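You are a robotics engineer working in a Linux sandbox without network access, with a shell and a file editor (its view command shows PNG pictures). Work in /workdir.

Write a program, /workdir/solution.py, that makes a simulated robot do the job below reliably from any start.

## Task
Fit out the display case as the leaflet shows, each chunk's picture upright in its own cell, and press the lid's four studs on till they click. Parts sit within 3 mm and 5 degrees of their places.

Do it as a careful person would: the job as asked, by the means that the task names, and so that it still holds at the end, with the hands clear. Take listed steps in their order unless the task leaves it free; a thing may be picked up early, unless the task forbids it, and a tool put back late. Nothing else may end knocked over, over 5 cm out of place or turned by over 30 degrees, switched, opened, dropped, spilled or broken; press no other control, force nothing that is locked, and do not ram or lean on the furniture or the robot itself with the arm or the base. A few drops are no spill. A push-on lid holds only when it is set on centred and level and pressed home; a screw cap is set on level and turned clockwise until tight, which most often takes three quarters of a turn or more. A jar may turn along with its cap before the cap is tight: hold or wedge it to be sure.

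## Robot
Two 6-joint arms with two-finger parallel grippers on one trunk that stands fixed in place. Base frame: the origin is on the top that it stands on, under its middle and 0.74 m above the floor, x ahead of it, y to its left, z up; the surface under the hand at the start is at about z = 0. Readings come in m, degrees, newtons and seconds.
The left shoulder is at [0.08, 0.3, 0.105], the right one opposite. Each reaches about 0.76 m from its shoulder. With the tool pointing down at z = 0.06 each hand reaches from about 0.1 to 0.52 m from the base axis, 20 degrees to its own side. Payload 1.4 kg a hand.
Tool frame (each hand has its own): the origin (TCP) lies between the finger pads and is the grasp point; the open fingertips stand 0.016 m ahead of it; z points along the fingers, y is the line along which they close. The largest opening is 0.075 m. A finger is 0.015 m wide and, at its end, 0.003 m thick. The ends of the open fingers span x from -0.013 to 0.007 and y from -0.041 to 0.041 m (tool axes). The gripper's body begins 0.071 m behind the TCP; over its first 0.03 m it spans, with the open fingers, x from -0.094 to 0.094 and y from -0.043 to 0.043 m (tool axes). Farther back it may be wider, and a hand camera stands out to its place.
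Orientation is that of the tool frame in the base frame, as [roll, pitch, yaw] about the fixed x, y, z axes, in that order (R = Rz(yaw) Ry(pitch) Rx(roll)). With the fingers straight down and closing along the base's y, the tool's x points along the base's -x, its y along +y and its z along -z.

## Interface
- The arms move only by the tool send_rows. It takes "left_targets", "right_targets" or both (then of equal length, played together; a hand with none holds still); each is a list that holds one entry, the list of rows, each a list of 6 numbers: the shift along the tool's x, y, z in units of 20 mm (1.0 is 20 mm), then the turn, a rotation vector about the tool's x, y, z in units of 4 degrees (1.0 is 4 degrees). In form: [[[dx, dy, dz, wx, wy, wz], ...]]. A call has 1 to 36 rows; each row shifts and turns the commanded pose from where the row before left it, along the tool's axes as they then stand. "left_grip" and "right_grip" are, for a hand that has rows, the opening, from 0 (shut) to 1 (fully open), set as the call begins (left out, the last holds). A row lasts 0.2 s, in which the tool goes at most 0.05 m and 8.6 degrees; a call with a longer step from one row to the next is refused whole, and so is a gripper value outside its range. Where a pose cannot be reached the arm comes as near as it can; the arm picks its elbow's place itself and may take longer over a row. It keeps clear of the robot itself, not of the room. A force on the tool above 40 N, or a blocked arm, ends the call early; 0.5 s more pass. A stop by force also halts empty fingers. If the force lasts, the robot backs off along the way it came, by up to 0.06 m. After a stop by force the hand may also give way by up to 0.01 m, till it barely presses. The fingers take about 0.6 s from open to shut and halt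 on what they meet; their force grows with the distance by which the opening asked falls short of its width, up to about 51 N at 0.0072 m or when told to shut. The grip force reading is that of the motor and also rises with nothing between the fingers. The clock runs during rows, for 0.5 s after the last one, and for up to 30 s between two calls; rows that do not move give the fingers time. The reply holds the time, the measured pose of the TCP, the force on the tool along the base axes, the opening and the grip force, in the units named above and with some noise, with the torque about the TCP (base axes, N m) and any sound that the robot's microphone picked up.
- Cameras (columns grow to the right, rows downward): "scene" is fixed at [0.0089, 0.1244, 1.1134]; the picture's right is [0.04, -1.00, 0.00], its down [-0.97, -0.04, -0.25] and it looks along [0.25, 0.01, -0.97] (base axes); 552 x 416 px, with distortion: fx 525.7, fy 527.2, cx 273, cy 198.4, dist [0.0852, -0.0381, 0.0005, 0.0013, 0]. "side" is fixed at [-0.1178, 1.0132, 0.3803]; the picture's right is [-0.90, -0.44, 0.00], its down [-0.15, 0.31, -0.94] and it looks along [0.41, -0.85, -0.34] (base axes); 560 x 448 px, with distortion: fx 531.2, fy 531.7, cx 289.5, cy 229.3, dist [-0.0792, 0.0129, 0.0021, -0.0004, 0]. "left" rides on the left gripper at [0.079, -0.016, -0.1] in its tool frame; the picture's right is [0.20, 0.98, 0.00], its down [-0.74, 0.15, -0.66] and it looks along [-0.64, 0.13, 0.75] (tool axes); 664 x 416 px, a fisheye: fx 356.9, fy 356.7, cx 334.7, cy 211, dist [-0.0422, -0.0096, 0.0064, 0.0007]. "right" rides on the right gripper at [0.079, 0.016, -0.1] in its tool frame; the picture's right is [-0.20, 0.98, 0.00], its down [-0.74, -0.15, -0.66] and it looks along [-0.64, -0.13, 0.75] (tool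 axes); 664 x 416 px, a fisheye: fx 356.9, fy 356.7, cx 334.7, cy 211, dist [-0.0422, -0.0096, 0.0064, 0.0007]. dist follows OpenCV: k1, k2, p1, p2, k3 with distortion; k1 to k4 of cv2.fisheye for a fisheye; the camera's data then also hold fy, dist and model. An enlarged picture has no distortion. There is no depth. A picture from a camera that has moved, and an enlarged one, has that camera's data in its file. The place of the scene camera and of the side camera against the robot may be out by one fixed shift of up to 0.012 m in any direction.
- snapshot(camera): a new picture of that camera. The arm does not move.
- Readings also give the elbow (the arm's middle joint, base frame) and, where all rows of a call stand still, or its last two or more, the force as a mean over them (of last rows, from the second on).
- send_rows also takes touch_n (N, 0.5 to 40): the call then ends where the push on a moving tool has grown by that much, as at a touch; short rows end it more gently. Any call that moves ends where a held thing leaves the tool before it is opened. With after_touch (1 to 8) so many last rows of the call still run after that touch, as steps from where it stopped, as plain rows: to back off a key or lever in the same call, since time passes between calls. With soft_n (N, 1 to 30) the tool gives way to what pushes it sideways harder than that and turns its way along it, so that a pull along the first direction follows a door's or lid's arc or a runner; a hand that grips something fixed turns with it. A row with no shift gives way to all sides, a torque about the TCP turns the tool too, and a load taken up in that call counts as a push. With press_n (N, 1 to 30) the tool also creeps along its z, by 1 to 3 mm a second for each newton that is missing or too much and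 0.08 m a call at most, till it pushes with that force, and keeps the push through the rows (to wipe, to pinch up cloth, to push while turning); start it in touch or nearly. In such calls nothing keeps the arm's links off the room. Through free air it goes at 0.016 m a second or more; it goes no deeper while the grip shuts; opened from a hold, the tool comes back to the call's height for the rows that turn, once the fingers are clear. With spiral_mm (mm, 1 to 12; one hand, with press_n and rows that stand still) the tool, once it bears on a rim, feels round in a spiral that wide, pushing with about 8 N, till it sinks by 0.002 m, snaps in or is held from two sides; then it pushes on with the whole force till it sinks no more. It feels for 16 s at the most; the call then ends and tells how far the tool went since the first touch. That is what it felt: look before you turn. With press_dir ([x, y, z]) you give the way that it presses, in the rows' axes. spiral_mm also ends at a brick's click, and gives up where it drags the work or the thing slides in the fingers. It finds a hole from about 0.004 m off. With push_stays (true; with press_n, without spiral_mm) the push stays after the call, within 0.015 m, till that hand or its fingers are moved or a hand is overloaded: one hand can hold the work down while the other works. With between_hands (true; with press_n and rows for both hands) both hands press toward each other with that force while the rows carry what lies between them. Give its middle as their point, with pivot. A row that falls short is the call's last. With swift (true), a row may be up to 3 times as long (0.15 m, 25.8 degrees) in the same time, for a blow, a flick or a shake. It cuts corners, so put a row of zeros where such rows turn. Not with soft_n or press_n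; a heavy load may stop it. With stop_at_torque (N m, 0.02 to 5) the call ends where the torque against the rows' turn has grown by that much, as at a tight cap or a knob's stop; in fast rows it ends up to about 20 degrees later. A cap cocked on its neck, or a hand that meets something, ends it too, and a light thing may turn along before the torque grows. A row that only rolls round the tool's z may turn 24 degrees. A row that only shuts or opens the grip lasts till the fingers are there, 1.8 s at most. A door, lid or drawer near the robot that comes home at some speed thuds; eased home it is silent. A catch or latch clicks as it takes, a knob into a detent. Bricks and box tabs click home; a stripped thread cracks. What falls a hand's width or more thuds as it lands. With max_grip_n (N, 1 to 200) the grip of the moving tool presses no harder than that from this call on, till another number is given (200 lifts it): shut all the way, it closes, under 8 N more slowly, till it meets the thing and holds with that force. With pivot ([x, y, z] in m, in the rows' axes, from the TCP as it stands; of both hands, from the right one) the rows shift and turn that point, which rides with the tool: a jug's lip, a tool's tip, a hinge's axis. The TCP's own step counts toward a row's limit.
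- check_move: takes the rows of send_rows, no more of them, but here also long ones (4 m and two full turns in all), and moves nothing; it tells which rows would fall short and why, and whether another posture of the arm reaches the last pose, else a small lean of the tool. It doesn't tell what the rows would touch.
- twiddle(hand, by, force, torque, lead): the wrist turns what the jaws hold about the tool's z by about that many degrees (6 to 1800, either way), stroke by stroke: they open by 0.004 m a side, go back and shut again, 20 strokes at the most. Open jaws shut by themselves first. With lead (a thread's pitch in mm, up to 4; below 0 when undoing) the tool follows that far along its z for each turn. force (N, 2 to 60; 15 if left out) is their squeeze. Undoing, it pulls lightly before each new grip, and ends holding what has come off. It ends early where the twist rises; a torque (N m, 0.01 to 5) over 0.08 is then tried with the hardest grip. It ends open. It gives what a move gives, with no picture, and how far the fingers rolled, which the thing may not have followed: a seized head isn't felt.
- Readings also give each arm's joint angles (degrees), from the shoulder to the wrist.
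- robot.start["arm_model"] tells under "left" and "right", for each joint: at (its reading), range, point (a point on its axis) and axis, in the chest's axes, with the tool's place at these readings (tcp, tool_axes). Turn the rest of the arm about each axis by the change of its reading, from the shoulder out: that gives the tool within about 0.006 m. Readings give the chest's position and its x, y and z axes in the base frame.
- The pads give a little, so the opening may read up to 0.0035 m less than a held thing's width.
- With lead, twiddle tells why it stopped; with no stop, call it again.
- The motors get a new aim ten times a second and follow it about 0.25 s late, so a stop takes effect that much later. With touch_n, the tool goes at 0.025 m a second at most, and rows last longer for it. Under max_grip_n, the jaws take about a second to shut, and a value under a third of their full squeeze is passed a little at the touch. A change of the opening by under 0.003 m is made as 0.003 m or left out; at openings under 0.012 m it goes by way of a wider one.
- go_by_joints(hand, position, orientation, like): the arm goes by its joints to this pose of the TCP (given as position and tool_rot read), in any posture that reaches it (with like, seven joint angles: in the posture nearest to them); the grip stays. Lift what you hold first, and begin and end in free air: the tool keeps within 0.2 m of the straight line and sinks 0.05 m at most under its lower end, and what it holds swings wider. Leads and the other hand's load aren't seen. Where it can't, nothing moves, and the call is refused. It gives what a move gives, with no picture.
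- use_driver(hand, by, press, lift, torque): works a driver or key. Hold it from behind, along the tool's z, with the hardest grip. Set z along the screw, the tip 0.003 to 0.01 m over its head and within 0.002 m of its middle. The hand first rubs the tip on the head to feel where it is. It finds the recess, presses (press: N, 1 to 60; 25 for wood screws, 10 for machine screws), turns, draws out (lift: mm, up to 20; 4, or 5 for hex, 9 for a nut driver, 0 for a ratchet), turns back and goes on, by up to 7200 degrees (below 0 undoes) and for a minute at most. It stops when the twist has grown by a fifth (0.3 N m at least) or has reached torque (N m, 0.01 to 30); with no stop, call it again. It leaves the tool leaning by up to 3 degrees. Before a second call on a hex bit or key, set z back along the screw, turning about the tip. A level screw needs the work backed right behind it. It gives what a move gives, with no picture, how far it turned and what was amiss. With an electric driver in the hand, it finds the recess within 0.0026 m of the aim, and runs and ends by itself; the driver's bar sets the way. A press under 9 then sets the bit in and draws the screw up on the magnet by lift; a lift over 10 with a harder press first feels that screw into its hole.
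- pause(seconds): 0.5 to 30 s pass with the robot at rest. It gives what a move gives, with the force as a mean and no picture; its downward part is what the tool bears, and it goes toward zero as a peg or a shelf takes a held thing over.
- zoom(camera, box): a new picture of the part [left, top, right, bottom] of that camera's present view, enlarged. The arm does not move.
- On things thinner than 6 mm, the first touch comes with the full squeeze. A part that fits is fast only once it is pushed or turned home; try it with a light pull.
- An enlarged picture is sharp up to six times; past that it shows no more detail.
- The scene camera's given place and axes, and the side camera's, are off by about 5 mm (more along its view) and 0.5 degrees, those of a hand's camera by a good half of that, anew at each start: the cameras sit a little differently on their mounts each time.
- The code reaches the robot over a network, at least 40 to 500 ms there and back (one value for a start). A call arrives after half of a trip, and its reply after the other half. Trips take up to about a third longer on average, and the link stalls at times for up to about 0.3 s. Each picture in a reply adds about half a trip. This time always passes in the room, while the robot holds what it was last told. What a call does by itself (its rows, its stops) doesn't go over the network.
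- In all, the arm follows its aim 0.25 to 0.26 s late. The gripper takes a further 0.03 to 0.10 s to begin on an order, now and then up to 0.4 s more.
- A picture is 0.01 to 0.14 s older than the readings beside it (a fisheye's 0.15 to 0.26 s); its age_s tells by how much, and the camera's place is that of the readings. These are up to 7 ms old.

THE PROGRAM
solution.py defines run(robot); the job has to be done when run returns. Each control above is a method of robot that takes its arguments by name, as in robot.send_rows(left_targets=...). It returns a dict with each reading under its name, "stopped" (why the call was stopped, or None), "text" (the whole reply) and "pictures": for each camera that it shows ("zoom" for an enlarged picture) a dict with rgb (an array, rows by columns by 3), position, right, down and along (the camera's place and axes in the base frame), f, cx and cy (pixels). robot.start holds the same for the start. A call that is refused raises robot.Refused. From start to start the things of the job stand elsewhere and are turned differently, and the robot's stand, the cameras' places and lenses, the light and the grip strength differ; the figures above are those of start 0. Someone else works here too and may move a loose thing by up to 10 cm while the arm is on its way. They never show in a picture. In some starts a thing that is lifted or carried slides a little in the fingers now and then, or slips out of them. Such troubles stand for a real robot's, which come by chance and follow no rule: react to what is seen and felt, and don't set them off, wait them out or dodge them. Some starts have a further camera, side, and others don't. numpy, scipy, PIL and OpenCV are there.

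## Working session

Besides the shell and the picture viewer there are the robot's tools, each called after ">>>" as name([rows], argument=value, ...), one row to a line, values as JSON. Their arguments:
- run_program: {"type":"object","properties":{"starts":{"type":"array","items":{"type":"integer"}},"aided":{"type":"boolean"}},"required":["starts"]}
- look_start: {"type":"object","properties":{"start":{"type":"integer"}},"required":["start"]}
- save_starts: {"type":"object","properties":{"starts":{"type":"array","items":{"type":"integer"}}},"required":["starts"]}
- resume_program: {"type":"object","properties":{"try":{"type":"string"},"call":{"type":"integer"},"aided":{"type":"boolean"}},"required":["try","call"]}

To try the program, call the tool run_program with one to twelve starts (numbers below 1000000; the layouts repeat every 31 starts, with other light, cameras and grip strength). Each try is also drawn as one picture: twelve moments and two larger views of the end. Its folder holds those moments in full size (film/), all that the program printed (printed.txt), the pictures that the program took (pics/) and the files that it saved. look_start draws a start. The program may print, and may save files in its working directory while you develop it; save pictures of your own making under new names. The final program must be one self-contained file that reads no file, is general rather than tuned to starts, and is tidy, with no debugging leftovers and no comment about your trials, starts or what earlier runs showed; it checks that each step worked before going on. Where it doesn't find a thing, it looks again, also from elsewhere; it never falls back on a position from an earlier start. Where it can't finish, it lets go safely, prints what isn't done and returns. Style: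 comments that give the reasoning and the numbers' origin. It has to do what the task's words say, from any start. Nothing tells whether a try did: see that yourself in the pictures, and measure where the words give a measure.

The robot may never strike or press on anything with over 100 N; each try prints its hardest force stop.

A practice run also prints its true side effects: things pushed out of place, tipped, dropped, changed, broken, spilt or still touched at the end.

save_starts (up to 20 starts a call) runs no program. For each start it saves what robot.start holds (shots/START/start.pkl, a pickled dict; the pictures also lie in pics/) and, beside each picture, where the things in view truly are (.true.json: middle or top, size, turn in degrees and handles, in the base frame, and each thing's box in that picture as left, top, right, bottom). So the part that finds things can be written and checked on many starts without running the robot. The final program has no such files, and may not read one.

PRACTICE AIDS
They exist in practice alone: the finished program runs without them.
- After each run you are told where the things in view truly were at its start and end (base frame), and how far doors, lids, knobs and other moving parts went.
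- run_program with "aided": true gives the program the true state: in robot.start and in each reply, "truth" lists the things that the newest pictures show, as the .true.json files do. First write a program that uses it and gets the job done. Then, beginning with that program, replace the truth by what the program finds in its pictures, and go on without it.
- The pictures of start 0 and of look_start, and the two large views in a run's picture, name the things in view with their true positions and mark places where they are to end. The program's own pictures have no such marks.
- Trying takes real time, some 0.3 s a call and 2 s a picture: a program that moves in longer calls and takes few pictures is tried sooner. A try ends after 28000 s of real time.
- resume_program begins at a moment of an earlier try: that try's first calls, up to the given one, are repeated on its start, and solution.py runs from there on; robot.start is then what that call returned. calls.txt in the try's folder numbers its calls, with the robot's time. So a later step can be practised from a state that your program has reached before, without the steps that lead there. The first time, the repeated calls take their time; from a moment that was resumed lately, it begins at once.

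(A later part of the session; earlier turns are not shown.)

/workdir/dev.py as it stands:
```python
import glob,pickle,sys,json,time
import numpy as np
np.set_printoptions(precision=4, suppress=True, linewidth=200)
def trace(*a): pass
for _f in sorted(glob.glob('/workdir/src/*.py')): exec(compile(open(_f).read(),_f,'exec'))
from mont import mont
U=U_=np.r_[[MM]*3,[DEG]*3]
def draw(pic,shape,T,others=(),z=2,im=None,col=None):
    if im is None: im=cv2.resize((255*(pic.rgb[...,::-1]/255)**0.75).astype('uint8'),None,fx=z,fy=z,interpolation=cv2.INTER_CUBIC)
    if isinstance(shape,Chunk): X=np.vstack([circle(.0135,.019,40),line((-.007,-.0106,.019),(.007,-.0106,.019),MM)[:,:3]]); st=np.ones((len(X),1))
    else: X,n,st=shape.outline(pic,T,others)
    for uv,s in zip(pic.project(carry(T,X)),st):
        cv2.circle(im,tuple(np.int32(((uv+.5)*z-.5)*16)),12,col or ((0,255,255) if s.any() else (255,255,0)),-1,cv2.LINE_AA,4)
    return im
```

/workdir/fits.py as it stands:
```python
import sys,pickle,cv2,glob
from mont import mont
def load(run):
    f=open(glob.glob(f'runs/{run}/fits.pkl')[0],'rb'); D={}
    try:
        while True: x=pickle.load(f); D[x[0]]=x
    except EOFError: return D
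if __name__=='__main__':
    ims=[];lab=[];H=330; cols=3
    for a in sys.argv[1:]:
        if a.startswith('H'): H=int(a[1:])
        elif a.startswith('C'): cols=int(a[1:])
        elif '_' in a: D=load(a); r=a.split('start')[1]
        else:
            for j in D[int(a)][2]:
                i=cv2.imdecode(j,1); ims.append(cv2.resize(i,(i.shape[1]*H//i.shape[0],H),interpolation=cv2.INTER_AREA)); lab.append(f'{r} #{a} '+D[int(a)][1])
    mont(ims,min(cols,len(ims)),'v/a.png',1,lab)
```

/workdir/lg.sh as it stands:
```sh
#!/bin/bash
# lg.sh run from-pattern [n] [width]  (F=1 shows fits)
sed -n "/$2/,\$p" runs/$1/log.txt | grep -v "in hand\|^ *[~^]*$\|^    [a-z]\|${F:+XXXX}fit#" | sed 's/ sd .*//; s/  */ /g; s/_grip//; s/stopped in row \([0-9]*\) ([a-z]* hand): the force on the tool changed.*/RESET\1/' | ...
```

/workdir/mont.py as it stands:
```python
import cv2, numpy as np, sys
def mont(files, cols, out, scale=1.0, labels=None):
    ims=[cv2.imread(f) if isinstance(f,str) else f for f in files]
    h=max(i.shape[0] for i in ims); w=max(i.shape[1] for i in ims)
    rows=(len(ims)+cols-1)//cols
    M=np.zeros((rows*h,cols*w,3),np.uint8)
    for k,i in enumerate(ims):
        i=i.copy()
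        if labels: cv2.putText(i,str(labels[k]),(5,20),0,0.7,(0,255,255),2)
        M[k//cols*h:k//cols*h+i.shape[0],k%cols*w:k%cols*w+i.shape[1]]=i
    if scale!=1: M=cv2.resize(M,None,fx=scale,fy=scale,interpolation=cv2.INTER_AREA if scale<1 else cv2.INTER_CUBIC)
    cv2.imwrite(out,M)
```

View /workdir/v/a.png

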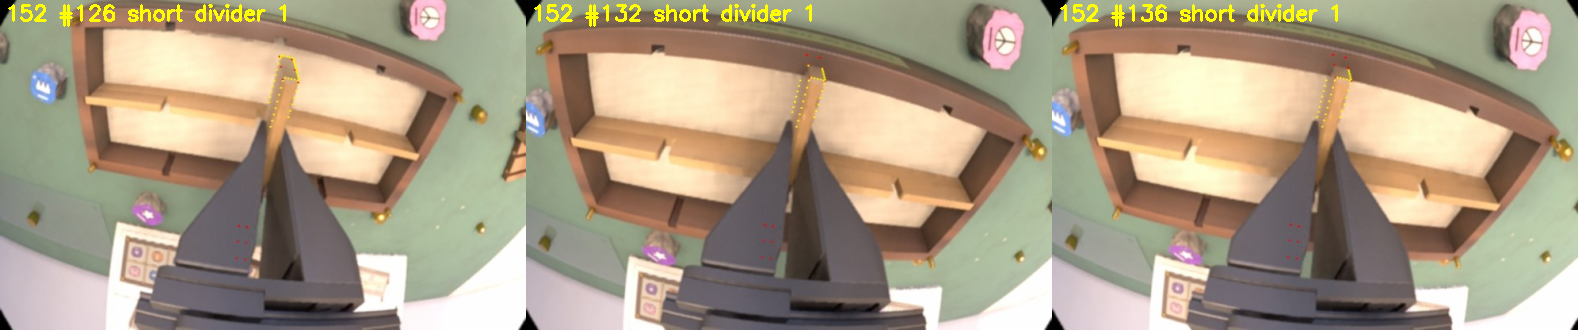

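```bash
cd /workdir && export OMP_NUM_THREADS=1 PYTHONPATH=.:$PYTHONPATH && F=1 ./lg.sh 067_start152 "fit#89" 140 190 | grep -v " send \|case " | sed -n '/KNOCK/,/SETBACK#3/p'; python fits.py 067_start152 110 111 112 113 114 115 117 120 123 H330 C3
```

```text
 366 184 KNOCK
 369 187 fit#104 short divider 1 left 1 share 0.29 n 40 d [-0.18 -3.26 0.43 1.07 -0.01 -0.17]
 369 187 STOOD short divider 1 False [([0.401, 0.467, 0.003], 180.0, 90)]
 375 195 fit#105 short divider 1 scene 1 share 0.12 n 7 d [-12.1 -3.58 -0.33 0.51 -0.57 -0.51]
 375 195 fit#106 short divider 1 scene 1 share 0.36 n 48 d [-3.74 -7.86 0.02 1.29 -1.08 -0.2 ]
 375 195 fit#107 short divider 1 scene 1 share 0.29 n 48 d [ 2.55 1.61 0.13 0.01 -0.01 -0.06]
 375 195 fit#108 short divider 1 scene 1 share 0.79 n 160 d [2.2 0.2 0.04 0.04 0.02 0.01]
 375 195 fit#109 short divider 1 scene 1 share 0.93 n 188 d [-2.13 0.38 -0.04 -0.05 -0.02 -0.03]
 375 195 FOUND short divider 1 ['flat'] [395.29 471.76 3. ] z [0. 1. 0.] x [-1. 0. -0.] TRUE [([0.401, 0.467, 0.003], 180.0, 90)]
 376 195 plan short divider 1 at [0.4 0.46 0. ] taking 1.93 direct 5.44 left tilt 10 None
 378 197 fit#110 short divider 1 left 1 share 0.98 n 63 d [ 1.65 -0.66 -0.12 0.04 -0.15 0.29]
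 378 197 fit#111 short divider 1 left 1 share 0.98 n 63 d [ 0.06 0.04 0.01 -0.02 -0.08 0. ]
 378 197 fit#112 short divider 1 left 1 share 0.98 n 63 d [ 0.06 0.04 0.02 -0.02 -0.09 0. ]
 378 197 fit#113 short divider 1 left 1 share 0.98 n 63 d [-0.02 0.05 -0.02 0.02 -0.09 -0. ]
 378 197 FOUND short divider 1 ['flat'] [395.13 471.79 3. ] z [-0. -1. -0.] x [ 1. -0. 0.] TRUE [([0.401, 0.467, 0.003], 180.0, 90)]
 378 197 SETBACK#3 the short divider 1 was not where it had been @ install place fetch take_up take sight_part expect
```

View /workdir/v/a.png

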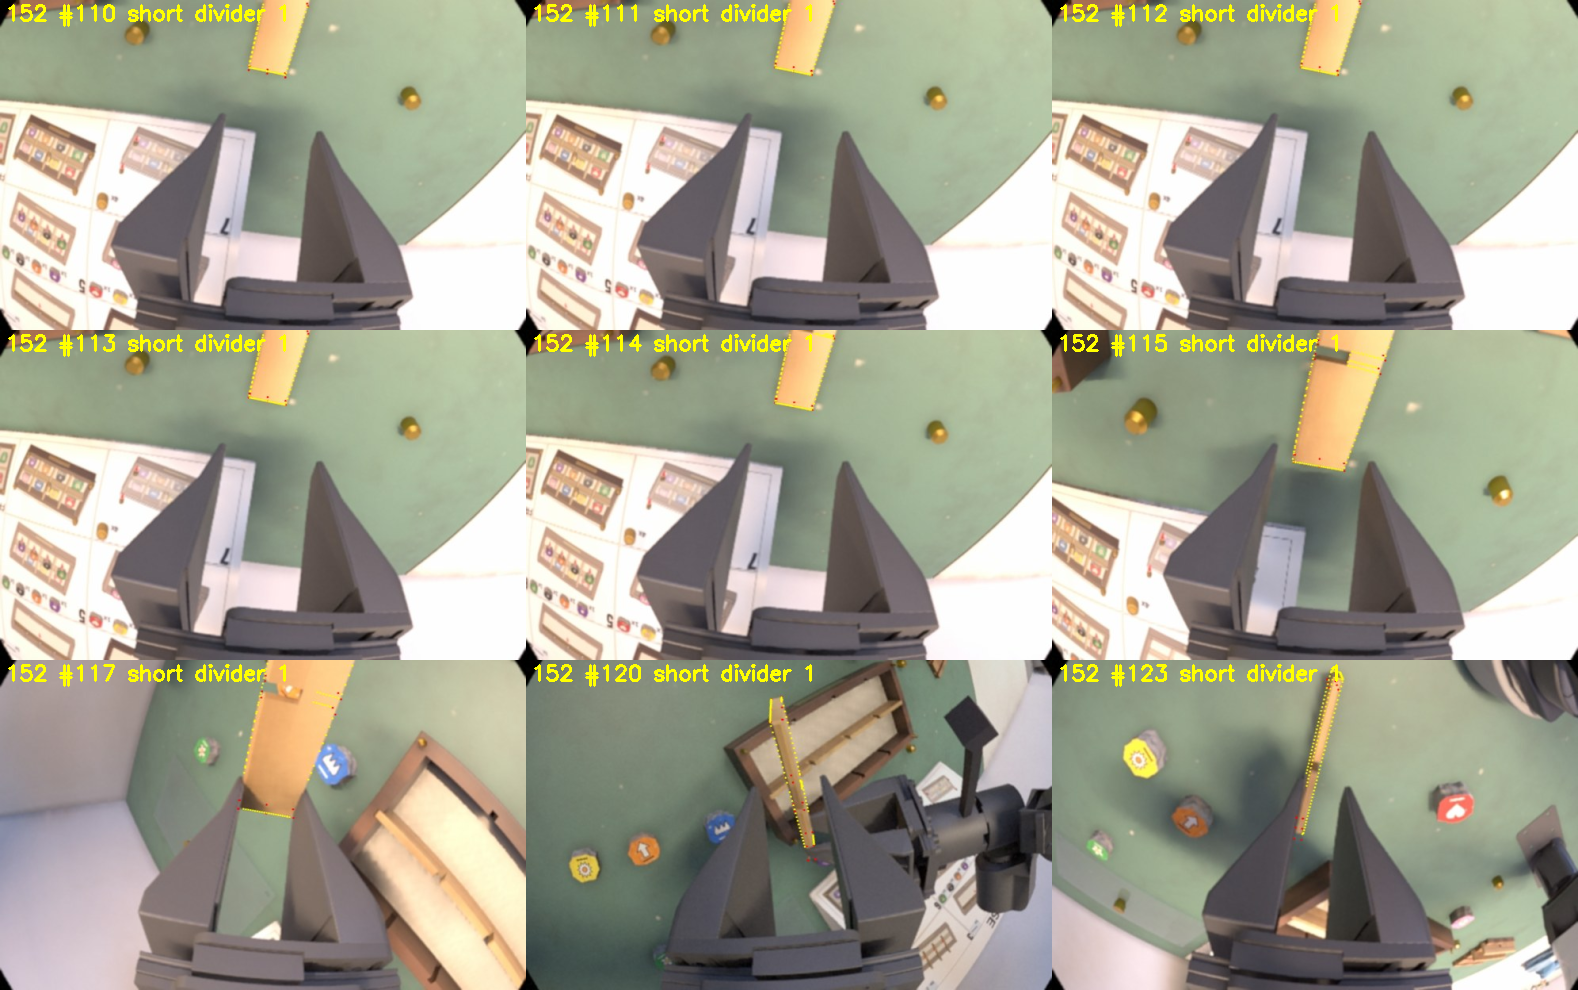

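```bash
cd /workdir && cat src/70_room*
```

```text
# ---------------------------------------------------------------- the room: looking, and keeping clear

class Thing(Frame):
    """A thing on the table. How it is searched for: stencil, the height and reach of that, the grid's
    pitch, the turns to try, and the share of its outline that must show for it to count as seen."""

    stencil, level, reach, pitch, yaws, enough = None, 0.0, 0.2, 5 * MM, (0.0,), 0.55
    vague = 1.2         # how far off the stencil's best place may be, in pitches
    least = 20          # with fewer edge points, a find may be a stretch of some other thing
    leeway = 0.0        # how much less of its outline will do where it is expected
    lie = upright = None
    favour = 0.05       # the lead in that share that it is given for being upright
    handled = False     # once it has been handled, it may lie in any way and on anything

    def __init__(self, belief, name, shape):
        super().__init__(belief, belief, np.eye(4), np.eye(6))
        self.name, self.shape, self.known, self.in_doubt = name, shape, False, False

    def rest_at(self, T, shift, angle, lie=None):
        """Believe it to rest at about T. If that is on the mat, its height and lean are certain."""
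        if lie:
            self.lie, self.shape = lie, lie.shape
        height, lean = 0.2 * MM, 0.001
        if carry(T, self.shape.corners)[:, 2].min() > MM or np.abs(T[2, :3]).max() < np.cos(DEG):
            across = np.sqrt(self.shape.radius ** 2 - (self.shape.high - self.shape.middle) ** 2)
            height, lean = 5 * MM, np.minimum(8 * MM / across, (3 if self.lie is self.upright else 10) * DEG)
        self.reset(self.belief, T, in_own_axes(T, spread([shift, shift, height], [0, 0, angle])) + spread(0, lean))

    def guesses(self, picture, area):
        return sweep(picture, self.stencil, self.level, self.reach, self.pitch, self.yaws, area)

    def homes(self):
        """Poses in or on other things where it may have stayed."""
        return []

    def shows_colour(self, picture, T):
        """Whether the picture has its colour where an outline was found at T."""
        return True

    def could_be(self, picture, T, share, others):
        """Whether it may truly lie at T, among these other solids, if that share of its outline shows there."""
        return True

    def confirm(self, picture):
        """Settle what its outline leaves open."""

    def surroundings(self):
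        return self.T[:2, 3] + np.array([[-1], [1]]) * (0.15 + self.reach)


class Case(Thing):
    stencil, level, yaws, least = staticmethod(case_stencil), RIM, np.arange(0, 180, 4) * DEG, 120
    enough, leeway = 0.5, 0.15      # glare on the lid may wash out all but its outer edges

    def guesses(self, picture, area):
        """From above it looks the same either way round, so its front is taken to face as it did."""
        return [T if T[:3, 0] @ self.T[:3, 0] > 0 else T @ HALF_TURN for T in super().guesses(picture, area)]

    def homes(self):
        return [self.T] * self.known

    def could_be(self, picture, T, share, others):
        """With its dividers in, it fits fairly well one cell further along, too; a move takes better proof than that."""
        return not self.known or share > 0.75 or length(apart(self.T, T)[:2]) < 0.03


class Rack(Thing):
    stencil, level, pitch, yaws, enough = staticmethod(rack_stencil), 0.0325, 4 * MM, np.arange(0, 360, 5) * DEG, 0.5
    least = 60

    def guesses(self, picture, area):
        """But for the long divider's ends, it looks the same the other way round."""
        for T in super().guesses(picture, area):
            yield from (T, T @ standing(0, RACK_SEATS[3][1, 3], np.pi))


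class Pin(Thing):
    least = 40

    def __init__(self, case, place):
        super().__init__(case.belief, "pin", PIN)
        self.parent, self.place = case, pose(place)
        self.forget()

    def forget(self):
        """Believe it to be where it belongs on the case, whatever earlier pictures seemed to show."""
        self.reset(self.parent, self.place, spread(0.2 * MM, 0.1 * DEG))


class Leaflet(Thing):
    stencil, reach, yaws, enough, vague = staticmethod(leaflet_stencil), 0.25, np.arange(-40, 41, 2) * DEG, 0.52, 4
    least = 60

    def guesses(self, picture, area):
        """The foot of the back wall looks much the same, but has no mat beyond its ends."""
        back = mat_bounds(picture)[1, 0]
        return [T for T in super().guesses(picture, area) if T[0, 3] < back - 0.05]


# The robot's own fixed parts: each arm's foot plate with the space over it that the robot refuses
# to enter, each arm's column, and the camera mast between them.
FEET = [base * [1, 1, 0] for base in BASES.values()]
FIXTURES = [(Shape([(box((-40, 40), (-102, 102), (0, 4)), HIDING), (box((-27, 27), (-95, 95), (0, 45)), HIDING),
                    (column(0.036, 0, 0.06), HIDING), (column(0.056, 0.06, 0.145), HIDING)]), pose(foot)) for foot in FEET]
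FIXTURES += [(Shape([(column(0.052, 0, 0.06), HIDING)]), np.eye(4))]
PLATES = Shape([(box((-35, 35), (-100, 100), (0, 2)) + foot, STEEL) for foot in FEET] +
               [(column(0.036, 0, 0.1) + foot, HIDING) for foot in FEET],
               [loop(rectangle(0.035, 0.1, 2 * MM) + foot, 4 * MM) for foot in FEET])
MAST = Shape([(box((-250, 35), (-32, 32), (0, 800)), HIDING)]), np.eye(4)       # it leans back within this
FOLDED = np.array([-55, 146, 25, 0, 0]) * DEG       # all joints but the swing: low and short, so it hides little


def lookouts():
    """Postures from which a hand's camera overlooks the table, either aslant or straight down."""
    postures = []
    for reach in 0.18, 0.27, 0.36:
        q = joints_for("left", pose(BASES["left"] + [reach, 0, 0.03], about(1, np.pi)))
        for swing, wrist in itertools.product(range(-130, 131, 13), [(0, 0), (0, 90), (0, -90), (-30, 90), (30, -90)]):
            postures.append(np.r_[swing * DEG, q[1:4], np.radians(wrist)])
    return np.array(postures)


LOOKOUTS = lookouts()


def way_points(side, ends):
    """Postures by which a way between these two may lead: each of them lifted or folded, and others scattered between
    them, both as they come and drawn in, with the hand hanging down."""
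    rng = np.random.default_rng(0)
    scattered = ends[0] + np.outer(np.clip(rng.uniform(-0.2, 1.2, 300), 0, 1), ends[1] - ends[0])
    scattered[::3, 1:4] = LOOKOUTS[rng.integers(len(LOOKOUTS), size=100), 1:4]
    scattered += rng.standard_normal((300, 6)) * rng.uniform(0.1, 0.9, (300, 1)) * [0.4, 0.4, 0.4, 0.4, 0.2, 0.8]
    lifted = joints_for(side, shifted(tool_pose(side, ends), 0.04 * UP))
    q = np.vstack([lifted, np.c_[ends[:, 0], [FOLDED] * 2], scattered])
    return q[((q > LOWEST + 0.04) & (q < HIGHEST - 0.04)).all(1) & (q[:, 2] > 0.5)]


class Room:
    def __init__(self, robot):
        self.robot, self.belief = robot, Belief()
        self.arms = [Arm(robot, side, self.belief) for side in BASES]
        self.lenses = {name: Picture(robot.start["pictures"][name], name) for name in ("scene", *BASES)}
        self.cameras = {arm.side: arm.camera for arm in self.arms}
        self.cameras["scene"] = Frame(self.belief, self.belief, self.lenses["scene"].T, spread([0.007, 0.007, 0.01], 0.6 * DEG))
        self.things, self.mat = [], None

    # ---- pictures

    def picture(self, camera, box=None):
        if box is None:
            result = Picture(self.robot.snapshot(camera=camera)["pictures"][camera], camera)
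        else:
            result = Picture(self.robot.zoom(camera=camera, box=[int(v) for v in box])["pictures"]["zoom"], camera)
        result.T = self.cameras[camera].T
        trace("picture", result)
        return result

    def close_up(self, camera, points):
        """A picture enlarged to these points of the room, as far as they are in view."""
        lens = self.lenses[camera]
        uv = lens.project(carry(inverse(self.cameras[camera].T), points)).reshape(-1, 2)
        size = np.array([lens.width, lens.height])
        low, high = np.clip(uv.min(0) - 12, 0, size), np.clip(uv.max(0) + 12, 0, size)
        return self.picture(camera, np.r_[low, high] if (high - low > 20).all() else None)

    def sharp_scene(self):
        whole = self.picture("scene")
        size = np.array([whole.width, whole.height])
        boxes = [np.r_[np.maximum(size * cell // 3 - 6, 0), np.minimum(size * (cell + 1) // 3 + 6, size)]
                 for cell in np.array(list(np.ndindex(3, 3)))]
        return mosaic(whole, [self.picture("scene", box) for box in boxes])

    def calibrate_camera(self, arm):
        """Find how a hand's camera sits from where it sees the open fingers."""
        guess, J = self.belief.between(arm.camera, arm)
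        fit = fit_edges(self.lenses[arm.side], FingerOutline(arm.gap), guess, J @ self.belief.cov @ J.T)
        if fit.share > 0.4:
            self.belief.learn(J, fit, spread(0.15 * MM, 0.15 * DEG))

    def calibrate_scene_camera(self, picture):
        """Find how it sits from where it sees the arms' foot plates. If it stands low, half a degree of
        tilt would misplace the wall at the far end of the mat by several centimetres."""
        guess, J = self.belief.between(self.cameras["scene"], self.belief)
        arms = [solid for arm in self.arms for solid in arm.solids()]
        fit = fit_edges(picture, PLATES, guess, J @ self.belief.cov @ J.T, lambda T: [(shape, T @ at) for shape, at in arms])
        trace("plates", fit.share, fit.count, as_six(inverse(guess) @ fit.T) / U_)
        if fit.share > 0.5 and fit.count > 25:
            self.belief.learn(J, fit, spread(0.7 * MM, 0.15 * DEG))
        picture.T = self.cameras["scene"].T

    # ---- measuring and finding

    def solids(self, without=(), arms=()):
        return (FIXTURES + [(thing.shape, thing.T) for thing in self.things if thing.known and thing not in without] +
                [solid for arm in arms for solid in arm.solids()])

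    def hidden(self, camera, points, solids):
        view = inverse(self.cameras[camera].T)
        X = carry(view, points)
        return cast([(shape, view @ T) for shape, T in solids], unit(X))[0] < np.linalg.norm(X, axis=1)

    def hand_of(self, frame):
        while frame is not self.belief and frame not in self.arms:
            frame = frame.parent
        return frame

    def fit(self, thing, picture, cov):
        """Fit a thing about where it is believed to be. What stands or rides with it shifts along with it."""
        view = inverse(self.cameras[picture.camera].T)
        guess = view @ thing.T
        along = [other for other in self.things
                 if other.known and other is not thing and self.hand_of(other) is self.hand_of(thing)]
        fixed = [(shape, view @ T) for shape, T in self.solids(along + [thing], self.arms * picture.shows_arms)]
        along = [(other.shape, inverse(thing.T) @ other.T) for other in along]
        fit = thing.shape.fit(picture, guess, cov + spread(0.05 * MM, 0.02 * DEG),
                              lambda T: fixed + [(shape, T @ offset) for shape, offset in along])
        trace("fit", thing, [picture], guess, cov, fit, fixed + [(shape, fit.T @ offset) for shape, offset in along])
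        return fit

    def doubt(self, thing, fit, picture):
        """The error that a fit has however good it looks. Blur and my sizes misplace an edge a little,
        which in a small thing makes a large error of distance and tilt."""
        eye = inverse(fit.T)[:3, 3] - thing.shape.middle
        share = 0.001 + (0.05 * MM + thing.shape.smear * length(eye) / picture.focal[0]) / thing.shape.high[0]
        return spread(0.1 * MM, share * np.array([2, 2, 0.5])) + np.pad(np.outer(eye, eye) * share ** 2, (0, 3))

    def measure(self, thing, picture, *slacks):
        """Refine a thing's pose from a picture; False if it is not seen. It may have moved by the first slack or,
        if that gives no good fit, by the next; the arm may then also be further off than was thought."""
        camera, tried = self.cameras[picture.camera], []
        _, J = self.belief.between(camera, thing)
        arms = [arm for arm in self.arms if (arm is camera.parent) != (arm is self.hand_of(thing))]
        astray = sum(J[:, arm.span][:, :6] @ J[:, arm.span][:, :6].T for arm in arms)
        for k, slack in enumerate(slacks):
            fit = self.fit(thing, picture, 2 * J @ self.belief.cov @ J.T + slack + astray * ((0.2 + 0.6 * k) * DEG) ** 2)
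            needed = max(tried[0][2].count if tried else 0, 1)      # a wider fit must not win by hiding its edges
            tried.append((fit.share * min(fit.count / needed, fit.count >= thing.least / 2) - 0.07 * k, k, fit))
            if max(tried)[0] > thing.enough + 0.2:
                break
        share, k, fit = max(tried)
        if share < thing.enough - thing.leeway or not thing.shows_colour(picture, picture.T @ fit.T):
            return False
        doubt = self.doubt(thing, fit, picture)
        self.belief.loosen(thing, slacks[k])
        for arm, angle in itertools.product(arms, (0.1, 0.2, 0.3, 0.5)):
            if self.belief.surprise(J, fit, doubt) > 3.5:
                trace("surprise", self.belief.surprise(J, fit, doubt))
                arm.loosen(angle * DEG)
        trace("measured", self, thing, camera, fit, doubt)
        self.belief.learn(J, fit, doubt)
        return True

    def let_down(self, thing, shape, T):
        """The pose in which a thing of this shape, let down level from over T, comes to rest on what is under it."""
        middle, level = carry(T, shape.middle) * [1, 1, 0], np.arange(0, 0.06, 0.5 * MM)
        foot = (shape.spread_points(0.85) - shape.middle) @ T[:3, :3].T * [1, 1, 0]
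        columns, heights = middle + foot[:, None] + level[:, None] * UP, np.zeros(len(foot))
        for other, place in self.solids([thing])[len(FIXTURES):]:
            heights = np.maximum(heights, (level * (other.clearance(place, columns) <= 0)).max(1))
        steepest = 0.6 if shape.radius > 0.05 else 0
        *slope, height = linprog([0, 0, 1], -(foot + UP), -heights, bounds=[(-steepest, steepest)] * 2 + [(0, 1)]).x
        return pose(middle + height * UP, turn(np.arctan([slope[1], -slope[0], 0]))) @ shifted(T, -middle)

    def rests(self, thing, shape, T, eye):
        """A thing that seems to lie on the mat at T may also lie nearer to the eye, on top of something."""
        sight, rests = eye - carry(T, shape.middle), [T]
        for height in 0, RIM:
            for _ in range(2):
                rest = self.let_down(thing, shape, shifted(T, sight * [1, 1, 0] * height / sight[2]))
                height = (carry(rest, shape.middle) - carry(T, shape.middle))[2]
            if all(np.abs(rest - earlier).max() > 0.006 for earlier in rests):
                rests.append(rest)
        core, others = shape.spread_points(0.6), self.solids([thing])[len(FIXTURES):]
        return [rest for rest in rests if all(other.clearance(place, carry(rest, core)).min() > -MM for other, place in others)]

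    def on_mat(self, T):
        return ((T[:2, 3] > self.mat[0]) & (T[:2, 3] < self.mat[1] + 0.03)).all()

    def guesses(self, thing, picture, area):
        """Where a picture may show a thing: each time a picture to judge by, a pose, a lie and how vague the turn is."""

        def enlarged(T):
            if not thing.handled or picture.camera != "scene":
                return picture
            return self.close_up("scene", carry(T, thing.shape.corners)[:, None] + box((-30, 30), (-30, 30), (0, 20)))

        def best(count, spots, others):         # leaving out what is just a detail of one of the others
            behind = ((T, picture.on_level(picture.pixel([T[:3, 3] + thing.level * UP]), 5 * MM)) for T in spots)
            return itertools.islice((T for T, point in behind if self.on_mat(T) and not self.hidden(picture.camera, point, others)[0]), count)

        narrow, small = min(thing.reach, np.ptp(thing.shape.corners[:, 1])) < 0.05, thing.shape.radius < 0.05
        others = self.solids([thing], self.arms * picture.shows_arms)
        for T in [*thing.homes(), *best(2 if thing.handled else 6, thing.guesses(picture, area), others if narrow else [])]:
            yield enlarged(T), T, thing.upright, 3 * DEG
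        if thing.handled:
            parts = self.solids([other for other in self.things if other is thing or not other.lie], self.arms)
            for spot in best(3, thing.fallen_spots(picture, area), parts if small else []):
                view = enlarged(spot)
                for T, lie, vague in thing.lies_at(spot):
                    yield from ((view, rest, lie, vague) for rest in self.rests(thing, lie.shape, T, picture.T[:3, 3]))

    def choose(self, thing, guesses):
        """Believe a thing to lie as in that of these guesses which fits its picture best; False if none fits."""
        before, tried = (thing.parent, thing.local, thing.lie, thing.shape, self.belief.cov.copy()), []
        for picture, guess, lie, vague in guesses:
            camera = self.cameras[picture.camera]
            thing.rest_at(guess, 0.1, 1.0, lie)
            G, J = self.belief.between(camera, thing)
            ray = unit(inverse(G)[:3, 3])       # the guess tells the direction in which it lies, and its turn
            told = np.pad(np.eye(3) - np.outer(ray, ray), (0, 3)) / (thing.vague * thing.pitch) ** 2
            told[3:, 3:] = np.outer(guess[2, :3], guess[2, :3]) / vague ** 2
            fit = self.fit(thing, picture, np.linalg.inv(np.linalg.inv(J @ self.belief.cov @ J.T) + told))
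            picture.T, T = camera.T, camera.T @ fit.T
            fits = fit.share >= thing.enough and fit.count >= thing.least and thing.shows_colour(picture, T)
            if fits and self.on_mat(T) and thing.could_be(picture, T, fit.share, self.solids([thing])[len(FIXTURES):]):
                merit = fit.count / (fit.count / fit.share + 2 * thing.least * thing.handled)      # a few points prove little
                tried.append((merit + thing.favour * (lie is thing.upright), len(tried), picture, guess, lie, J, fit))
            else:
                tried.append((0, len(tried)))
            if len(tried) % 2 == 0 and max(tried)[0] > thing.enough + thing.favour + 0.15 and not thing.handled:
                break
        if not tried or not max(tried)[0]:
            thing.parent, thing.local, thing.lie, thing.shape, self.belief.cov = before
            return False
        _, _, picture, guess, lie, J, fit = max(tried)
        thing.rest_at(guess, 0.1, 1.0, lie)
        self.belief.learn(J, fit, self.doubt(thing, fit, picture))
        thing.known, thing.in_doubt, picture.T = True, thing.handled, self.cameras[picture.camera].T
        thing.confirm(picture)
        trace("found", self, thing)
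        return True

    def find(self, thing, picture, area=TABLE):
        """Search a picture for a thing that lies somewhere on the table."""
        picture.T = self.cameras[picture.camera].T
        return self.choose(thing, list(self.guesses(thing, picture, area)))

    # ---- keeping clear

    def clearance(self, arm, q, gap, load=None, without=(), beside=None):
        """For each row of joint angles, the least distance of the arm from anything else. load is (thing, its pose
        in the hand); the things in without do not count; beside lists solids to go by instead of the other arm's."""
        balls = hand_balls(arm.side, gap)
        if load:
            thing, held = load
            points = np.vstack([thing.shape.corners[::1 + len(thing.shape.corners) // 24], thing.shape.edges[::5, :3]])
            balls = np.vstack([balls, np.c_[carry(held, points), np.zeros(len(points))]])
            without = [*without, thing]
        T = tool_pose(arm.side, q)
        hand = balls[:, :3] @ T[:, :3, :3].transpose(0, 2, 1) + T[:, None, :3, 3]
        limbs, thickness = limb_balls(arm.side, q)
        points, radii = np.concatenate([hand, limbs[:, 3:]], 1), np.r_[balls[:, 3], thickness[3:]]
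        # The table, and the walls that stand along the mat's far and right edges.
        room = np.minimum(points[..., 2], np.minimum(self.mat[1, 0] - points[..., 0], points[..., 1] - self.mat[0, 1]) - 0.01)
        for shape, place in [MAST] + self.solids(without) + (self.other(arm).solids() if beside is None else beside):
            room = np.minimum(room, shape.clearance(place, points) - shape.berth)
        own = np.linalg.norm(hand[:, :, None] - limbs[:, None, :5], axis=3) - thickness[:5] - balls[:, 3:]
        return np.minimum((room - radii).min(1), own.min((1, 2)) - 0.01)

    def route(self, arm, goal, gap):
        """A clear path of joint angles: straight if that will do, else a short one by way of other postures (A* search)."""
        load, ends = arm.load and (arm.load, arm.load.local), np.array([arm.joints, goal])
        room = self.clearance(arm, ends, gap, load)

        def clear(q):       # two centimetres of room, but near either end no more than there is at that end
            needed = np.minimum(0.02, (room - 2 * MM + 0.03 * np.abs(q[:, None] - ends).max(2)).min(1))
            return self.clearance(arm, q, gap, load) >= needed

        stops = way_points(arm.side, ends)
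        stops = np.vstack([ends, stops[clear(stops)]])
        legs = np.linalg.norm(stops[:, None] - stops, axis=2)
        paths, untried = {0: ends[:0]}, np.full(legs.shape, np.inf)     # untried: the length of the path that a leg would end
        untried[0, 1:] = legs[0, 1:]
        for _ in range(1500):
            a, b = np.unravel_index((untried + 1.4 * legs[1]).argmin(), legs.shape)
            so_far, untried[a, b] = untried[a, b], np.inf
            if np.isinf(so_far):
                break
            leg = np.linspace(stops[a], stops[b], int(np.abs(stops[b] - stops[a]).max() / (3 * DEG)) + 3)
            if clear(leg[::4]).all() and clear(leg).all():
                paths[b], untried[b] = np.vstack([paths[a], leg]), so_far + legs[b]
                untried[:, list(paths)] = np.inf
            if 1 in paths:
                return paths[1]
        arm.shunned.append(goal)
        raise Setback(f"no clear way for the {arm.side} arm")

    def other(self, arm):
        return self.arms[arm is self.arms[0]]

    def make_way(self, arm, goal):
        """Have the other arm folded away, well clear of where this one is to go."""
        other, there = self.other(arm), arm.solids(goal)
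        folded = np.abs(other.q[1:] - FOLDED).max() < 0.2
        in_the_way = self.clearance(other, other.joints[None], other.gap, beside=there)[0] < 0.03
        if not other.load and (in_the_way or not folded):
            try:
                self.park(other, clear_of=there)
            except Setback:         # it may be hemmed in until this one has left
                if in_the_way:
                    arm.shunned.append(goal)
                    raise

    def may_go(self, arm, *poses):
        try:
            self.make_way(arm, joints_for(arm.side, poses[0]))
        except Setback:
            return False
        return arm.allows(*poses)

    def travel(self, arm, goal, gap=None):
        self.make_way(arm, goal)
        arm.follow(self.route(arm, goal, max(arm.gap, gap or 0)), gap=gap)

    def park(self, arm, keep_in_view=None, clear_of=()):
        """Fold an arm away, swung to where it hides the fewest of these points from the scene camera."""
        outward = np.sign(BASES[arm.side][1])
        postures = np.array([np.r_[swing * outward * DEG, FOLDED] for swing in (10, 0, -15, 25, 40, -35, 70, 100, 130)])
        room = self.clearance(arm, postures, arm.gap, beside=[*self.other(arm).solids(), *clear_of])
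        postures = postures[room >= min(0.03, room.max())]
        if keep_in_view is not None:
            postures = sorted(postures, key=lambda q: self.hidden("scene", keep_in_view, arm.solids(q)).sum())
        for posture in postures:
            if np.abs(arm.joints - posture).max() < 0.1:
                return
            with contextlib.suppress(Setback):
                return arm.follow(self.route(arm, posture, arm.gap))
        raise Setback(f"no room to fold the {arm.side} arm")

    def look_from_elsewhere(self, points, facing=None):
        """Bring a hand's camera to where it sees most of these points (of faces with these normals).
        Gives its picture and which points it shows; no picture if none can be seen."""
        views = []
        for arm in self.arms:       # the other arm will make way only if its hand is empty
            postures = LOOKOUTS[self.clearance(arm, LOOKOUTS, arm.gap, beside=None if self.other(arm).load else []) > 0.025]
            lens, hand = self.lenses[arm.side], [(hand_shape(WIDEST), inverse(arm.camera.local))]
            pixels = lens.grid(8)       # to show whole, a small part must lie some 24 pixels clear of the fingers
            free = np.isinf(cast(hand, lens.rays(pixels.reshape(-1, 2)))[0]).reshape(pixels.shape[:2])
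            free = cv2.erode(np.uint8(free), np.ones((7, 7))).T
            for q, T in zip(postures, tool_pose(arm.side, postures) @ arm.camera.local):
                X, toward = carry(inverse(T), points), unit(T[:3, 3] - points)
                uv, distance = lens.project(X), np.linalg.norm(X, axis=1)
                square = (toward * (UP if facing is None else facing)).sum(1)
                shows = lens.inside(uv, 30) & (square > 0.4) & (distance < 0.42)
                shows[shows] = free[tuple(np.int32(uv[shows].T / 8))]
                views.append(((shows * (1 + square - distance)).sum(), arm, q, shows))
        for worth, arm, q, shows in sorted(views, key=lambda view: -view[0])[:5]:
            if worth > 0:
                with contextlib.suppress(Setback):
                    self.travel(arm, q, None if arm.load else WIDEST)
                    return self.picture(arm.side), shows
        return None, None

    def overview(self):
        """A sharp picture of the whole table, put together from two postures of the arms so that they hide little."""
        first = self.sharp_scene()
        if self.mat is None:
            self.mat = mat_bounds(first)
        arms = [solid for arm in self.arms for solid in arm.solids()]
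        points, _, shows = from_above(first, 0, 0.02, self.mat)
        unseen = points[shows][self.hidden("scene", points[shows], arms)]
        for arm in self.arms:
            self.park(arm, unseen)
        second = self.sharp_scene()
        pixels = first.grid(8)
        ground = first.on_level(pixels.reshape(-1, 2), 0)
        covered = self.hidden("scene", ground, [solid for arm in self.arms for solid in arm.solids()])
        covered = cv2.dilate(np.float32(covered).reshape(pixels.shape[:2]), np.ones((5, 5)))
        covered *= ~self.hidden("scene", ground, arms).reshape(covered.shape)
        blend = cv2.resize(cv2.blur(covered, (3, 3)), (first.width, first.height))[..., None]
        second.rgb, second.shows_arms = second.rgb + blend * (first.rgb - second.rgb), False
        trace("overview", self, second)
        return second
```

```bash
cd /workdir && cat src/30_shapes*; grep -n "class Slat" -A42 src/40_models*; cat refit.py
```

```text
# ---------------------------------------------------------------- shapes and their fit to pictures

# Typical tint() of each material, sampled from enlarged pictures. Edges next to HIDING are not used.
MAT, WALNUT, FELT, PINE, BEECH, BRASS, PAPER, SLOT, STONE, SHEET, STEEL, HIDING = range(12)
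TINTS = np.array([[-0.24, -0.27, 4.35], [0.42, -0.28, 4.05], [0.14, -0.20, 5.00], [0.30, -0.46, 4.70],
                  [0.42, -0.45, 4.35], [0.10, -0.80, 4.20], [0.12, -0.08, 5.15], [0.42, -0.28, 3.75],
                  [0.14, -0.12, 4.90], [0.00, -0.12, 4.50], [-0.1, -0.19, 4.25], [0.05, 0.05, 3.90]])
# Behind the lid's sheet all is a dull grey, from which only the mat and the wood's top faces differ, by this much.
HAZY = np.zeros_like(TINTS)
HAZY[[MAT, WALNUT, PINE]] = [-0.07, -0.02, 0.1], [0.08, -0.02, 0.0], [0.1, -0.12, 0.2]


def block(x, y, z):
    return np.array(list(itertools.product(x, y, z)), float)


def line(a, b, pitch=3 * MM):
    """Points along an edge, each with the edge's direction (n x 6)."""
    a, b = np.asarray(a, float), np.asarray(b, float)
    n = max(2, round(length(b - a) / pitch))
    return np.c_[a + np.outer((np.arange(n) + 0.5) / n, b - a), np.tile(unit(b - a), (n, 1))]


def loop(corners, pitch=3 * MM):
    return np.vstack([line(a, b, pitch) for a, b in zip(corners, np.roll(corners, -1, 0))])


def rectangle(half_x, half_y, z):
    return np.array([[half_x, half_y, z], [-half_x, half_y, z], [-half_x, -half_y, z], [half_x, -half_y, z]])


class Shape:
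    """Convex pieces, each given as (corner points, material), and points along the edges.
    berth is how much further than from other things the arms stay away from it."""

    smear = 0.5         # pixels by which blur and gloss may make it look larger or smaller
    roughness = 0.12 * MM       # how far its true edges may lie from mine

    def __init__(self, pieces, edges=(), berth=0.0):
        self.berth = berth
        faces = [np.unique(ConvexHull(points).equations.round(7), axis=0) for points, _ in pieces]
        most = max(map(len, faces))
        self.faces = np.array([np.vstack([f] + [f[:1]] * (most - len(f))) for f in faces])
        self.materials = np.array([[material] * most for _, material in pieces])
        self.corners = np.vstack([points for points, _ in pieces])
        self.low, self.high = self.corners.min(0), self.corners.max(0)
        self.middle, self.radius = (self.low + self.high) / 2, length(self.high - self.low) / 2
        self.edges = np.vstack(edges) if len(edges) else np.zeros((0, 6))

    def spread_points(self, share, pitch=0.012):
        """Points all through the shape's bounding box, shrunk to that share of its size."""
        axes = (np.linspace(low, high, int((high - low) / pitch) + 2) for low, high in zip(self.low, self.high))
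        return self.middle + share * (block(*axes) - self.middle)

    def resting(self, R):
        """Its pose when it is turned by R and touches the ground, with its middle over the origin."""
        T = pose(-R @ self.middle, R)
        return shifted(T, -carry(T, self.corners)[:, 2].min() * UP)

    def cast(self, T, rays):
        """Distance, material and face normal that rays from the camera meet; T is the shape's pose there."""
        normals = self.faces[..., :3]
        outside = (normals @ inverse(T)[:3, 3] + self.faces[..., 3])[..., None].astype(np.float32)
        slope = normals.astype(np.float32) @ (rays @ T[:3, :3]).T.astype(np.float32)
        at = -outside / np.where(slope == 0, 1e-12, slope)
        entering = np.where(slope < 0, at, -np.inf)
        enter, leave = entering.max(1), np.where(slope >= 0, at, np.inf).min(1)
        enter = np.where((enter < leave) & (enter > 0), enter, np.inf)
        piece, ray = enter.argmin(0), np.arange(len(rays))
        face = entering[piece, :, ray].argmax(1)
        return enter[piece, ray], self.materials[piece, face], normals[piece, face] @ T[:3, :3].T

    def clearance(self, T, points):
        """A lower bound of each point's distance from the shape at pose T."""
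        local = carry(inverse(T), points)
        distance = np.maximum(self.low - local, local - self.high).max(-1)
        near = distance < 0.11
        distance[near] = (self.faces[..., :3] @ local[near].T + self.faces[..., 3:]).max(1).min(0)
        return distance

    def outline(self, picture, T, others):
        """Edge points that show in the picture: places, pixel normals, and the step in tint across each."""
        X, uv, normal = edge_pixels(picture, T, self.edges)
        keep = picture.inside(uv)
        edges, X, uv, normal = self.edges[keep], X[keep], uv[keep], normal[keep]
        scene = [(self, T)] + list(others)
        distance = np.linalg.norm(X, axis=1)
        _, materials, faces = map(np.array, zip(*(cast(scene, picture.rays(uv + side * normal)) for side in (-1.5, 1.5))))
        step = tint_step(materials, (materials != MAT) & (faces @ picture.T[2, :3] < 0.3), behind_sheet(others, X))
        keep = (cast(scene, unit(X))[0] > distance - 1.5 * MM) & (materials != HIDING).all(0) & step.any(1)
        return edges[keep, :3], normal[keep], step[keep]

    def swelling(self, picture, T, uv, normal):
        """By how many pixels along their normals blur may shift these edge points, all at once."""
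        return np.zeros(len(uv))

    def fit(self, picture, guess, cov, others):
        return fit_edges(picture, self, guess, cov, others)


def cast(scene, rays):
    """What rays meet first among (shape, pose) pairs; the mat where they meet nothing."""
    distance, material, normal = np.full(len(rays), np.inf), np.full(len(rays), MAT), np.zeros((len(rays), 3))
    for shape, T in scene:
        middle = carry(T, shape.middle)
        passing = np.flatnonzero(middle @ middle - np.maximum(rays @ middle, 0) ** 2 < shape.radius ** 2)
        if len(passing):
            d, m, n = shape.cast(T, rays[passing])
            nearer = d < distance[passing]
            met = passing[nearer]
            distance[met], material[met], normal[met] = d[nearer], m[nearer], n[nearer]
    return distance, material, normal


def behind_sheet(scene, X):
    hazy = np.zeros(len(X), bool)
    for shape, T in scene:
        if shape is LID:
            hazy = Shape.cast(LID, T, unit(X))[0] < np.linalg.norm(X, axis=1) - MM
    return hazy


def tint_step(materials, upright, hazy):
    """From the first of two faces to the second. An upright face is darker, and takes on the colour of its neighbour."""
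    clear = np.diff(TINTS[materials] - upright[..., None] * [0, 0, 0.3], axis=0)[0]
    clear[upright.any(0), :2] *= 0.55
    clear[:, 2] = np.clip(clear[:, 2], -0.7, 0.7)
    return np.where(hazy[:, None], np.diff(HAZY[materials] * ~upright[..., None], axis=0)[0], clear)


def edge_pixels(picture, T, edges):
    X = carry(T, edges[:, :3])
    uv = picture.project(X)
    along = unit(picture.project(carry(T, edges[:, :3] + 1e-4 * edges[:, 3:6])) - uv)
    return X, uv, np.c_[-along[:, 1], along[:, 0]]


def find_steps(picture, uv, normal, step, reach, strip=2):
    """Along each normal, the places (pixels) where the colour changes, and how well each change
    matches the expected step in tint. Where the step is given as zero, any step in brightness counts."""
    s = np.arange(-reach - 4.0, reach + 5.0)
    along = np.c_[-normal[:, 1], normal[:, 0]]
    track = uv[:, None] + s[:, None] * normal[:, None]
    profile = np.mean([picture.sample(track + k * along[:, None]) for k in range(-strip, strip + 1)], 0)
    slope = np.linalg.norm(profile[:, 2:] - profile[:, :-2], axis=2)
    before, here, after = slope[:, 2:-4], slope[:, 3:-3], slope[:, 4:-2]
    offset = s[4:-4] + np.clip(0.5 * (after - before) / np.maximum(2 * here - before - after, 1e-3), -0.5, 0.5)
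    beside = tint((profile[:, :-2] + profile[:, 1:-1] + profile[:, 2:]) / 3)
    change = np.clip(beside[:, 6:] - beside[:, :-6], [-1, -1, -0.5], [1, 1, 0.5])
    trust = 1 / np.array([0.08, 0.14, 0.45]) ** 2       # shade changes brightness most, red/green least
    size = (step ** 2 * trust).sum(1, keepdims=True)
    match = np.clip((change * (step * trust)[:, None]).sum(2) / np.maximum(size, 1e-9) / 0.7, 0, 1) ** 2
    match = np.where(size > 0, match, np.clip(np.abs(change[..., 2]) / 0.2, 0, 1) ** 2)
    match[~step[:, :2].any(1)] *= 0.5                   # a step in brightness alone may be a shadow's
    strongest = cv2.dilate(here, np.ones((1, 7), np.uint8))
    peak = (here > before) & (here >= after) & (here > 0.5 * strongest) & picture.inside(track[:, 4:-4], 2)
    weight = match * peak
    best = np.argsort(-weight, axis=1)[:, :6]
    return np.take_along_axis(offset, best, 1), np.take_along_axis(weight, best, 1)


class Fit:
    """A shape's pose in a camera's frame, its covariance (own frame), what the picture alone
    tells (information, and pull away from the guess), and the share of edge points that were found."""

    def __init__(self, T, cov, information=None, pull=None, share=0.0, count=0):
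        self.T, self.cov, self.information, self.pull = T, cov, information, pull
        self.share, self.count = share, count


def fit_edges(picture, shape, guess, cov, others=lambda T: (), rounds=4):
    """Move a shape from a guessed pose (with covariance) until its edges lie on the picture's edges.
    others(T) lists the (shape, pose) pairs around it."""
    prior, T, open_cov = np.linalg.inv(cov), guess, cov
    trials = np.random.default_rng(0).standard_normal((3000, 6))
    for stage in range(rounds):
        X, normal, step = shape.outline(picture, T, others(T))
        if len(X) < 8:
            return Fit(guess, cov)
        uv = picture.project(carry(T, X))
        gradient = np.stack([((picture.project(carry(T, X + 1e-5 * e)) - uv) * normal).sum(1) / 1e-5 for e in np.eye(3)], 1)
        J = np.c_[gradient, np.cross(X, gradient)]
        width = np.sqrt(((J @ open_cov) * J).sum(1))
        offset, weight = find_steps(picture, uv, normal, step, int(np.clip(3 * width.max(), 5 if stage > 1 else 9, 70)))
        floor = np.maximum(0.6, shape.roughness * np.linalg.norm(gradient, axis=1))
        base, outward = as_six(inverse(guess) @ T), shape.swelling(picture, T, uv, normal)
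        x, swell = np.zeros(6), 0
        if stage == 0 and np.median(width) > 1.5:
            x = search_edges(J, offset, weight, trials @ np.linalg.cholesky(cov).T, width, prior)
        for blur in (6, 4, 3, 2, 1.5, 1.2, 1, 1)[min(2 * stage, 4):]:
            sigma = (floor * blur)[:, None]
            miss = offset - (J @ x + swell * outward)[:, None]
            p = weight * np.exp(-0.5 * (miss / sigma) ** 2)
            sure = p.sum(1) / (p.sum(1) + 0.12)
            target = (p * offset).sum(1) / (p.sum(1) + 1e-12)
            trust = sure / sigma[:, 0] ** 2 * min(0.5, 30 / len(J))     # neighbours share their errors
            gain = trust * outward / (trust @ outward ** 2 + 1)         # the swell is fitted along with the pose
            Jw = trust[:, None] * (J - np.outer(outward, gain @ J))
            information = Jw.T @ J
            x = np.linalg.solve(information + prior, Jw.T @ target - prior @ base)
            swell = gain @ (target - J @ x)
        T = T @ nudge(x)
        open_cov = np.linalg.inv(information + prior)
    found = np.minimum((weight * (np.abs(miss) < 2 * sigma)).sum(1) / 0.25, 1)
    return Fit(T, open_cov, information, (information + prior) @ as_six(inverse(guess) @ T),
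               found.mean(), found.sum())


def search_edges(J, offset, weight, trials, width, prior):
    """Coarse to fine, the change of pose among many trials that brings most edge points near a step."""
    some = slice(None, None, max(1, len(J) // 200))
    J, offset, weight, width = J[some], offset[some], weight[some], width[some]
    grid, rows = np.arange(-80, 81), np.arange(len(J))
    best = np.zeros((1, 6))
    for scale in (1.3, 0.45, 0.18, 0.07):
        sigma = np.maximum(1.2, 0.25 * scale * width)[:, None, None]
        table = (weight[..., None] * np.exp(-0.5 * ((offset[..., None] - grid) / sigma) ** 2)).max(1)
        x = np.vstack([best, best[np.arange(len(trials)) % len(best)] + scale * trials])
        score = table[rows, np.clip(np.rint(x @ J.T).astype(int), -80, 80) + 80].mean(1)
        best = x[np.argsort(0.002 * ((x @ prior) * x).sum(1) - score)[:20]]
    return best[0]


51:class Slat(Shape):
52-    """Seen edge on, it is but a few pixels wide; a little blur must not make it seem much nearer."""
53-
54-    def swelling(self, picture, T, uv, normal):
55-        before, beyond = (np.isfinite(self.cast(T, picture.rays(uv + side * normal))[0]) for side in (-1.5, 1.5))
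56-        return before.astype(float) - beyond
57-
58-
59-def divider_shape(*ends):
60-    """A slat whose top edge runs between these pairs of ends (mm), with notches from one pair to the next."""
61-    foot = rectangle(ends[-1] * MM, 3 * MM, 0)
62-    tops = [(rectangle((b - a) / 2, 3, 0) + [(a + b) / 2, 0, 0]) * MM + DIVIDER_HEIGHT * UP for a, b in zip(ends[::2], ends[1::2])]
63-    edges = [line(corner, corner + DIVIDER_HEIGHT * UP, 2 * MM) for corner in foot]
64-    edges += [line(corners[k - 1], corners[k], 3 * MM if k % 2 else 1.2 * MM) for corners in [foot] + tops for k in range(4)]
65-    pieces = [np.vstack([top, top * [1, 1, 0]]) for top in tops] + [np.vstack([foot, foot + DIVIDER_HEIGHT / 2 * UP])]
66-    return Slat([(points, PINE) for points in pieces], edges)
67-
68-
69-def flat_divider_shape(notched_edge, *ends):
70-    """A slat as it shows when it lies flat, with notches cut half way in from the edge at that height (mm)."""
71-    teeth = list(zip(ends[::2], ends[1::2]))
72-    profile = [corner for a, b in teeth for corner in ((a, 14), (a, notched_edge), (b, notched_edge), (b, 14))]
73-    profile += [(ends[-1], 28 - notched_edge), (ends[0], 28 - notched_edge)]
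74-    faces = [np.insert(profile, 1, y, axis=1) * MM for y in (-3, 3)]
75-    edges = [line(a, b, 4 * MM if a[2] == b[2] else 1.2 * MM) for face in faces for a, b in zip(face, np.roll(face, 1, 0))]
76-    pieces = [box(tooth, (-3, 3), (0, 28)) for tooth in teeth] + [box((ends[0], ends[-1]), (-3, 3), (14, 28 - notched_edge))]
77-    return Slat([(points, PINE) for points in pieces], edges)
78-
79-
80-def rack_shape(dividers):
81-    foot = rectangle(0.055, 0.062, 0) - [0, 0.048, 0]
82-    top = foot + UP * 0.012
83-    return with_dividers([(np.vstack([foot, top]), BEECH)], [loop(foot), loop(top)], dividers)
84-
85-
86-class Turned(Shape):
87-    """A part that is round about its z, from (radius, height) pairs in millimetres."""
88-
89-    def __init__(self, profile, material=BRASS, roughness=Shape.roughness):
90-        rings = [circle(r * MM, z * MM) for r, z in profile]
91-        super().__init__([(np.vstack(rings), material)], [loop(corners)[::2] for corners in rings], berth=3 * MM)
92-        self.material, self.roughness = material, roughness
93-
from dev import *
from fits import load
import os; ND=[int(os.environ.get('ND',0))]; DIV=[(LONG_DIVIDER,pose(FLOOR*UP))]+[(SHORT_DIVIDER,standing(x*CELL_PITCH,0,np.pi/2,FLOOR)) for x in (0,-1,1)]
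def pic(run,n):
    f=sorted((f for f in glob.glob(f'runs/{run}/pics/*.png') if '/000_' not in f),key=lambda f:int(os.path.basename(f).split('_')[0]))[n]; d=json.load(open(f[:-4]+'.json')); d['rgb']=cv2.imread(f)[...,::-1]; return Picture(d)
def shape_of(name): return Chunk(name.split()[0]) if 'chunk' in name else {'case':case_shape(DIV[:ND[0]]),'lid':LID,'long':LONG_DIVIDER,'short':SHORT_DIVIDER,'stud':STUD,'pin':PIN,'leaflet':LEAFLET}.get(name.split()[0])
def others(x):
    L=[]
    for d,T in x[7]:
      s=Shape.__new__(Shape); s.__dict__=d or {}
      if d and s.materials.ndim==1: s.materials=np.repeat(s.materials[:,None],s.faces.shape[1],1)
      L.append((s if d else LID,T))
    return L
def refit(run,x):
    L=others(x); return shape_of(x[1]).fit(pic(run,x[3][-1]),x[4],x[6]+spread(0.05*MM,0.02*DEG),lambda T:L)
```

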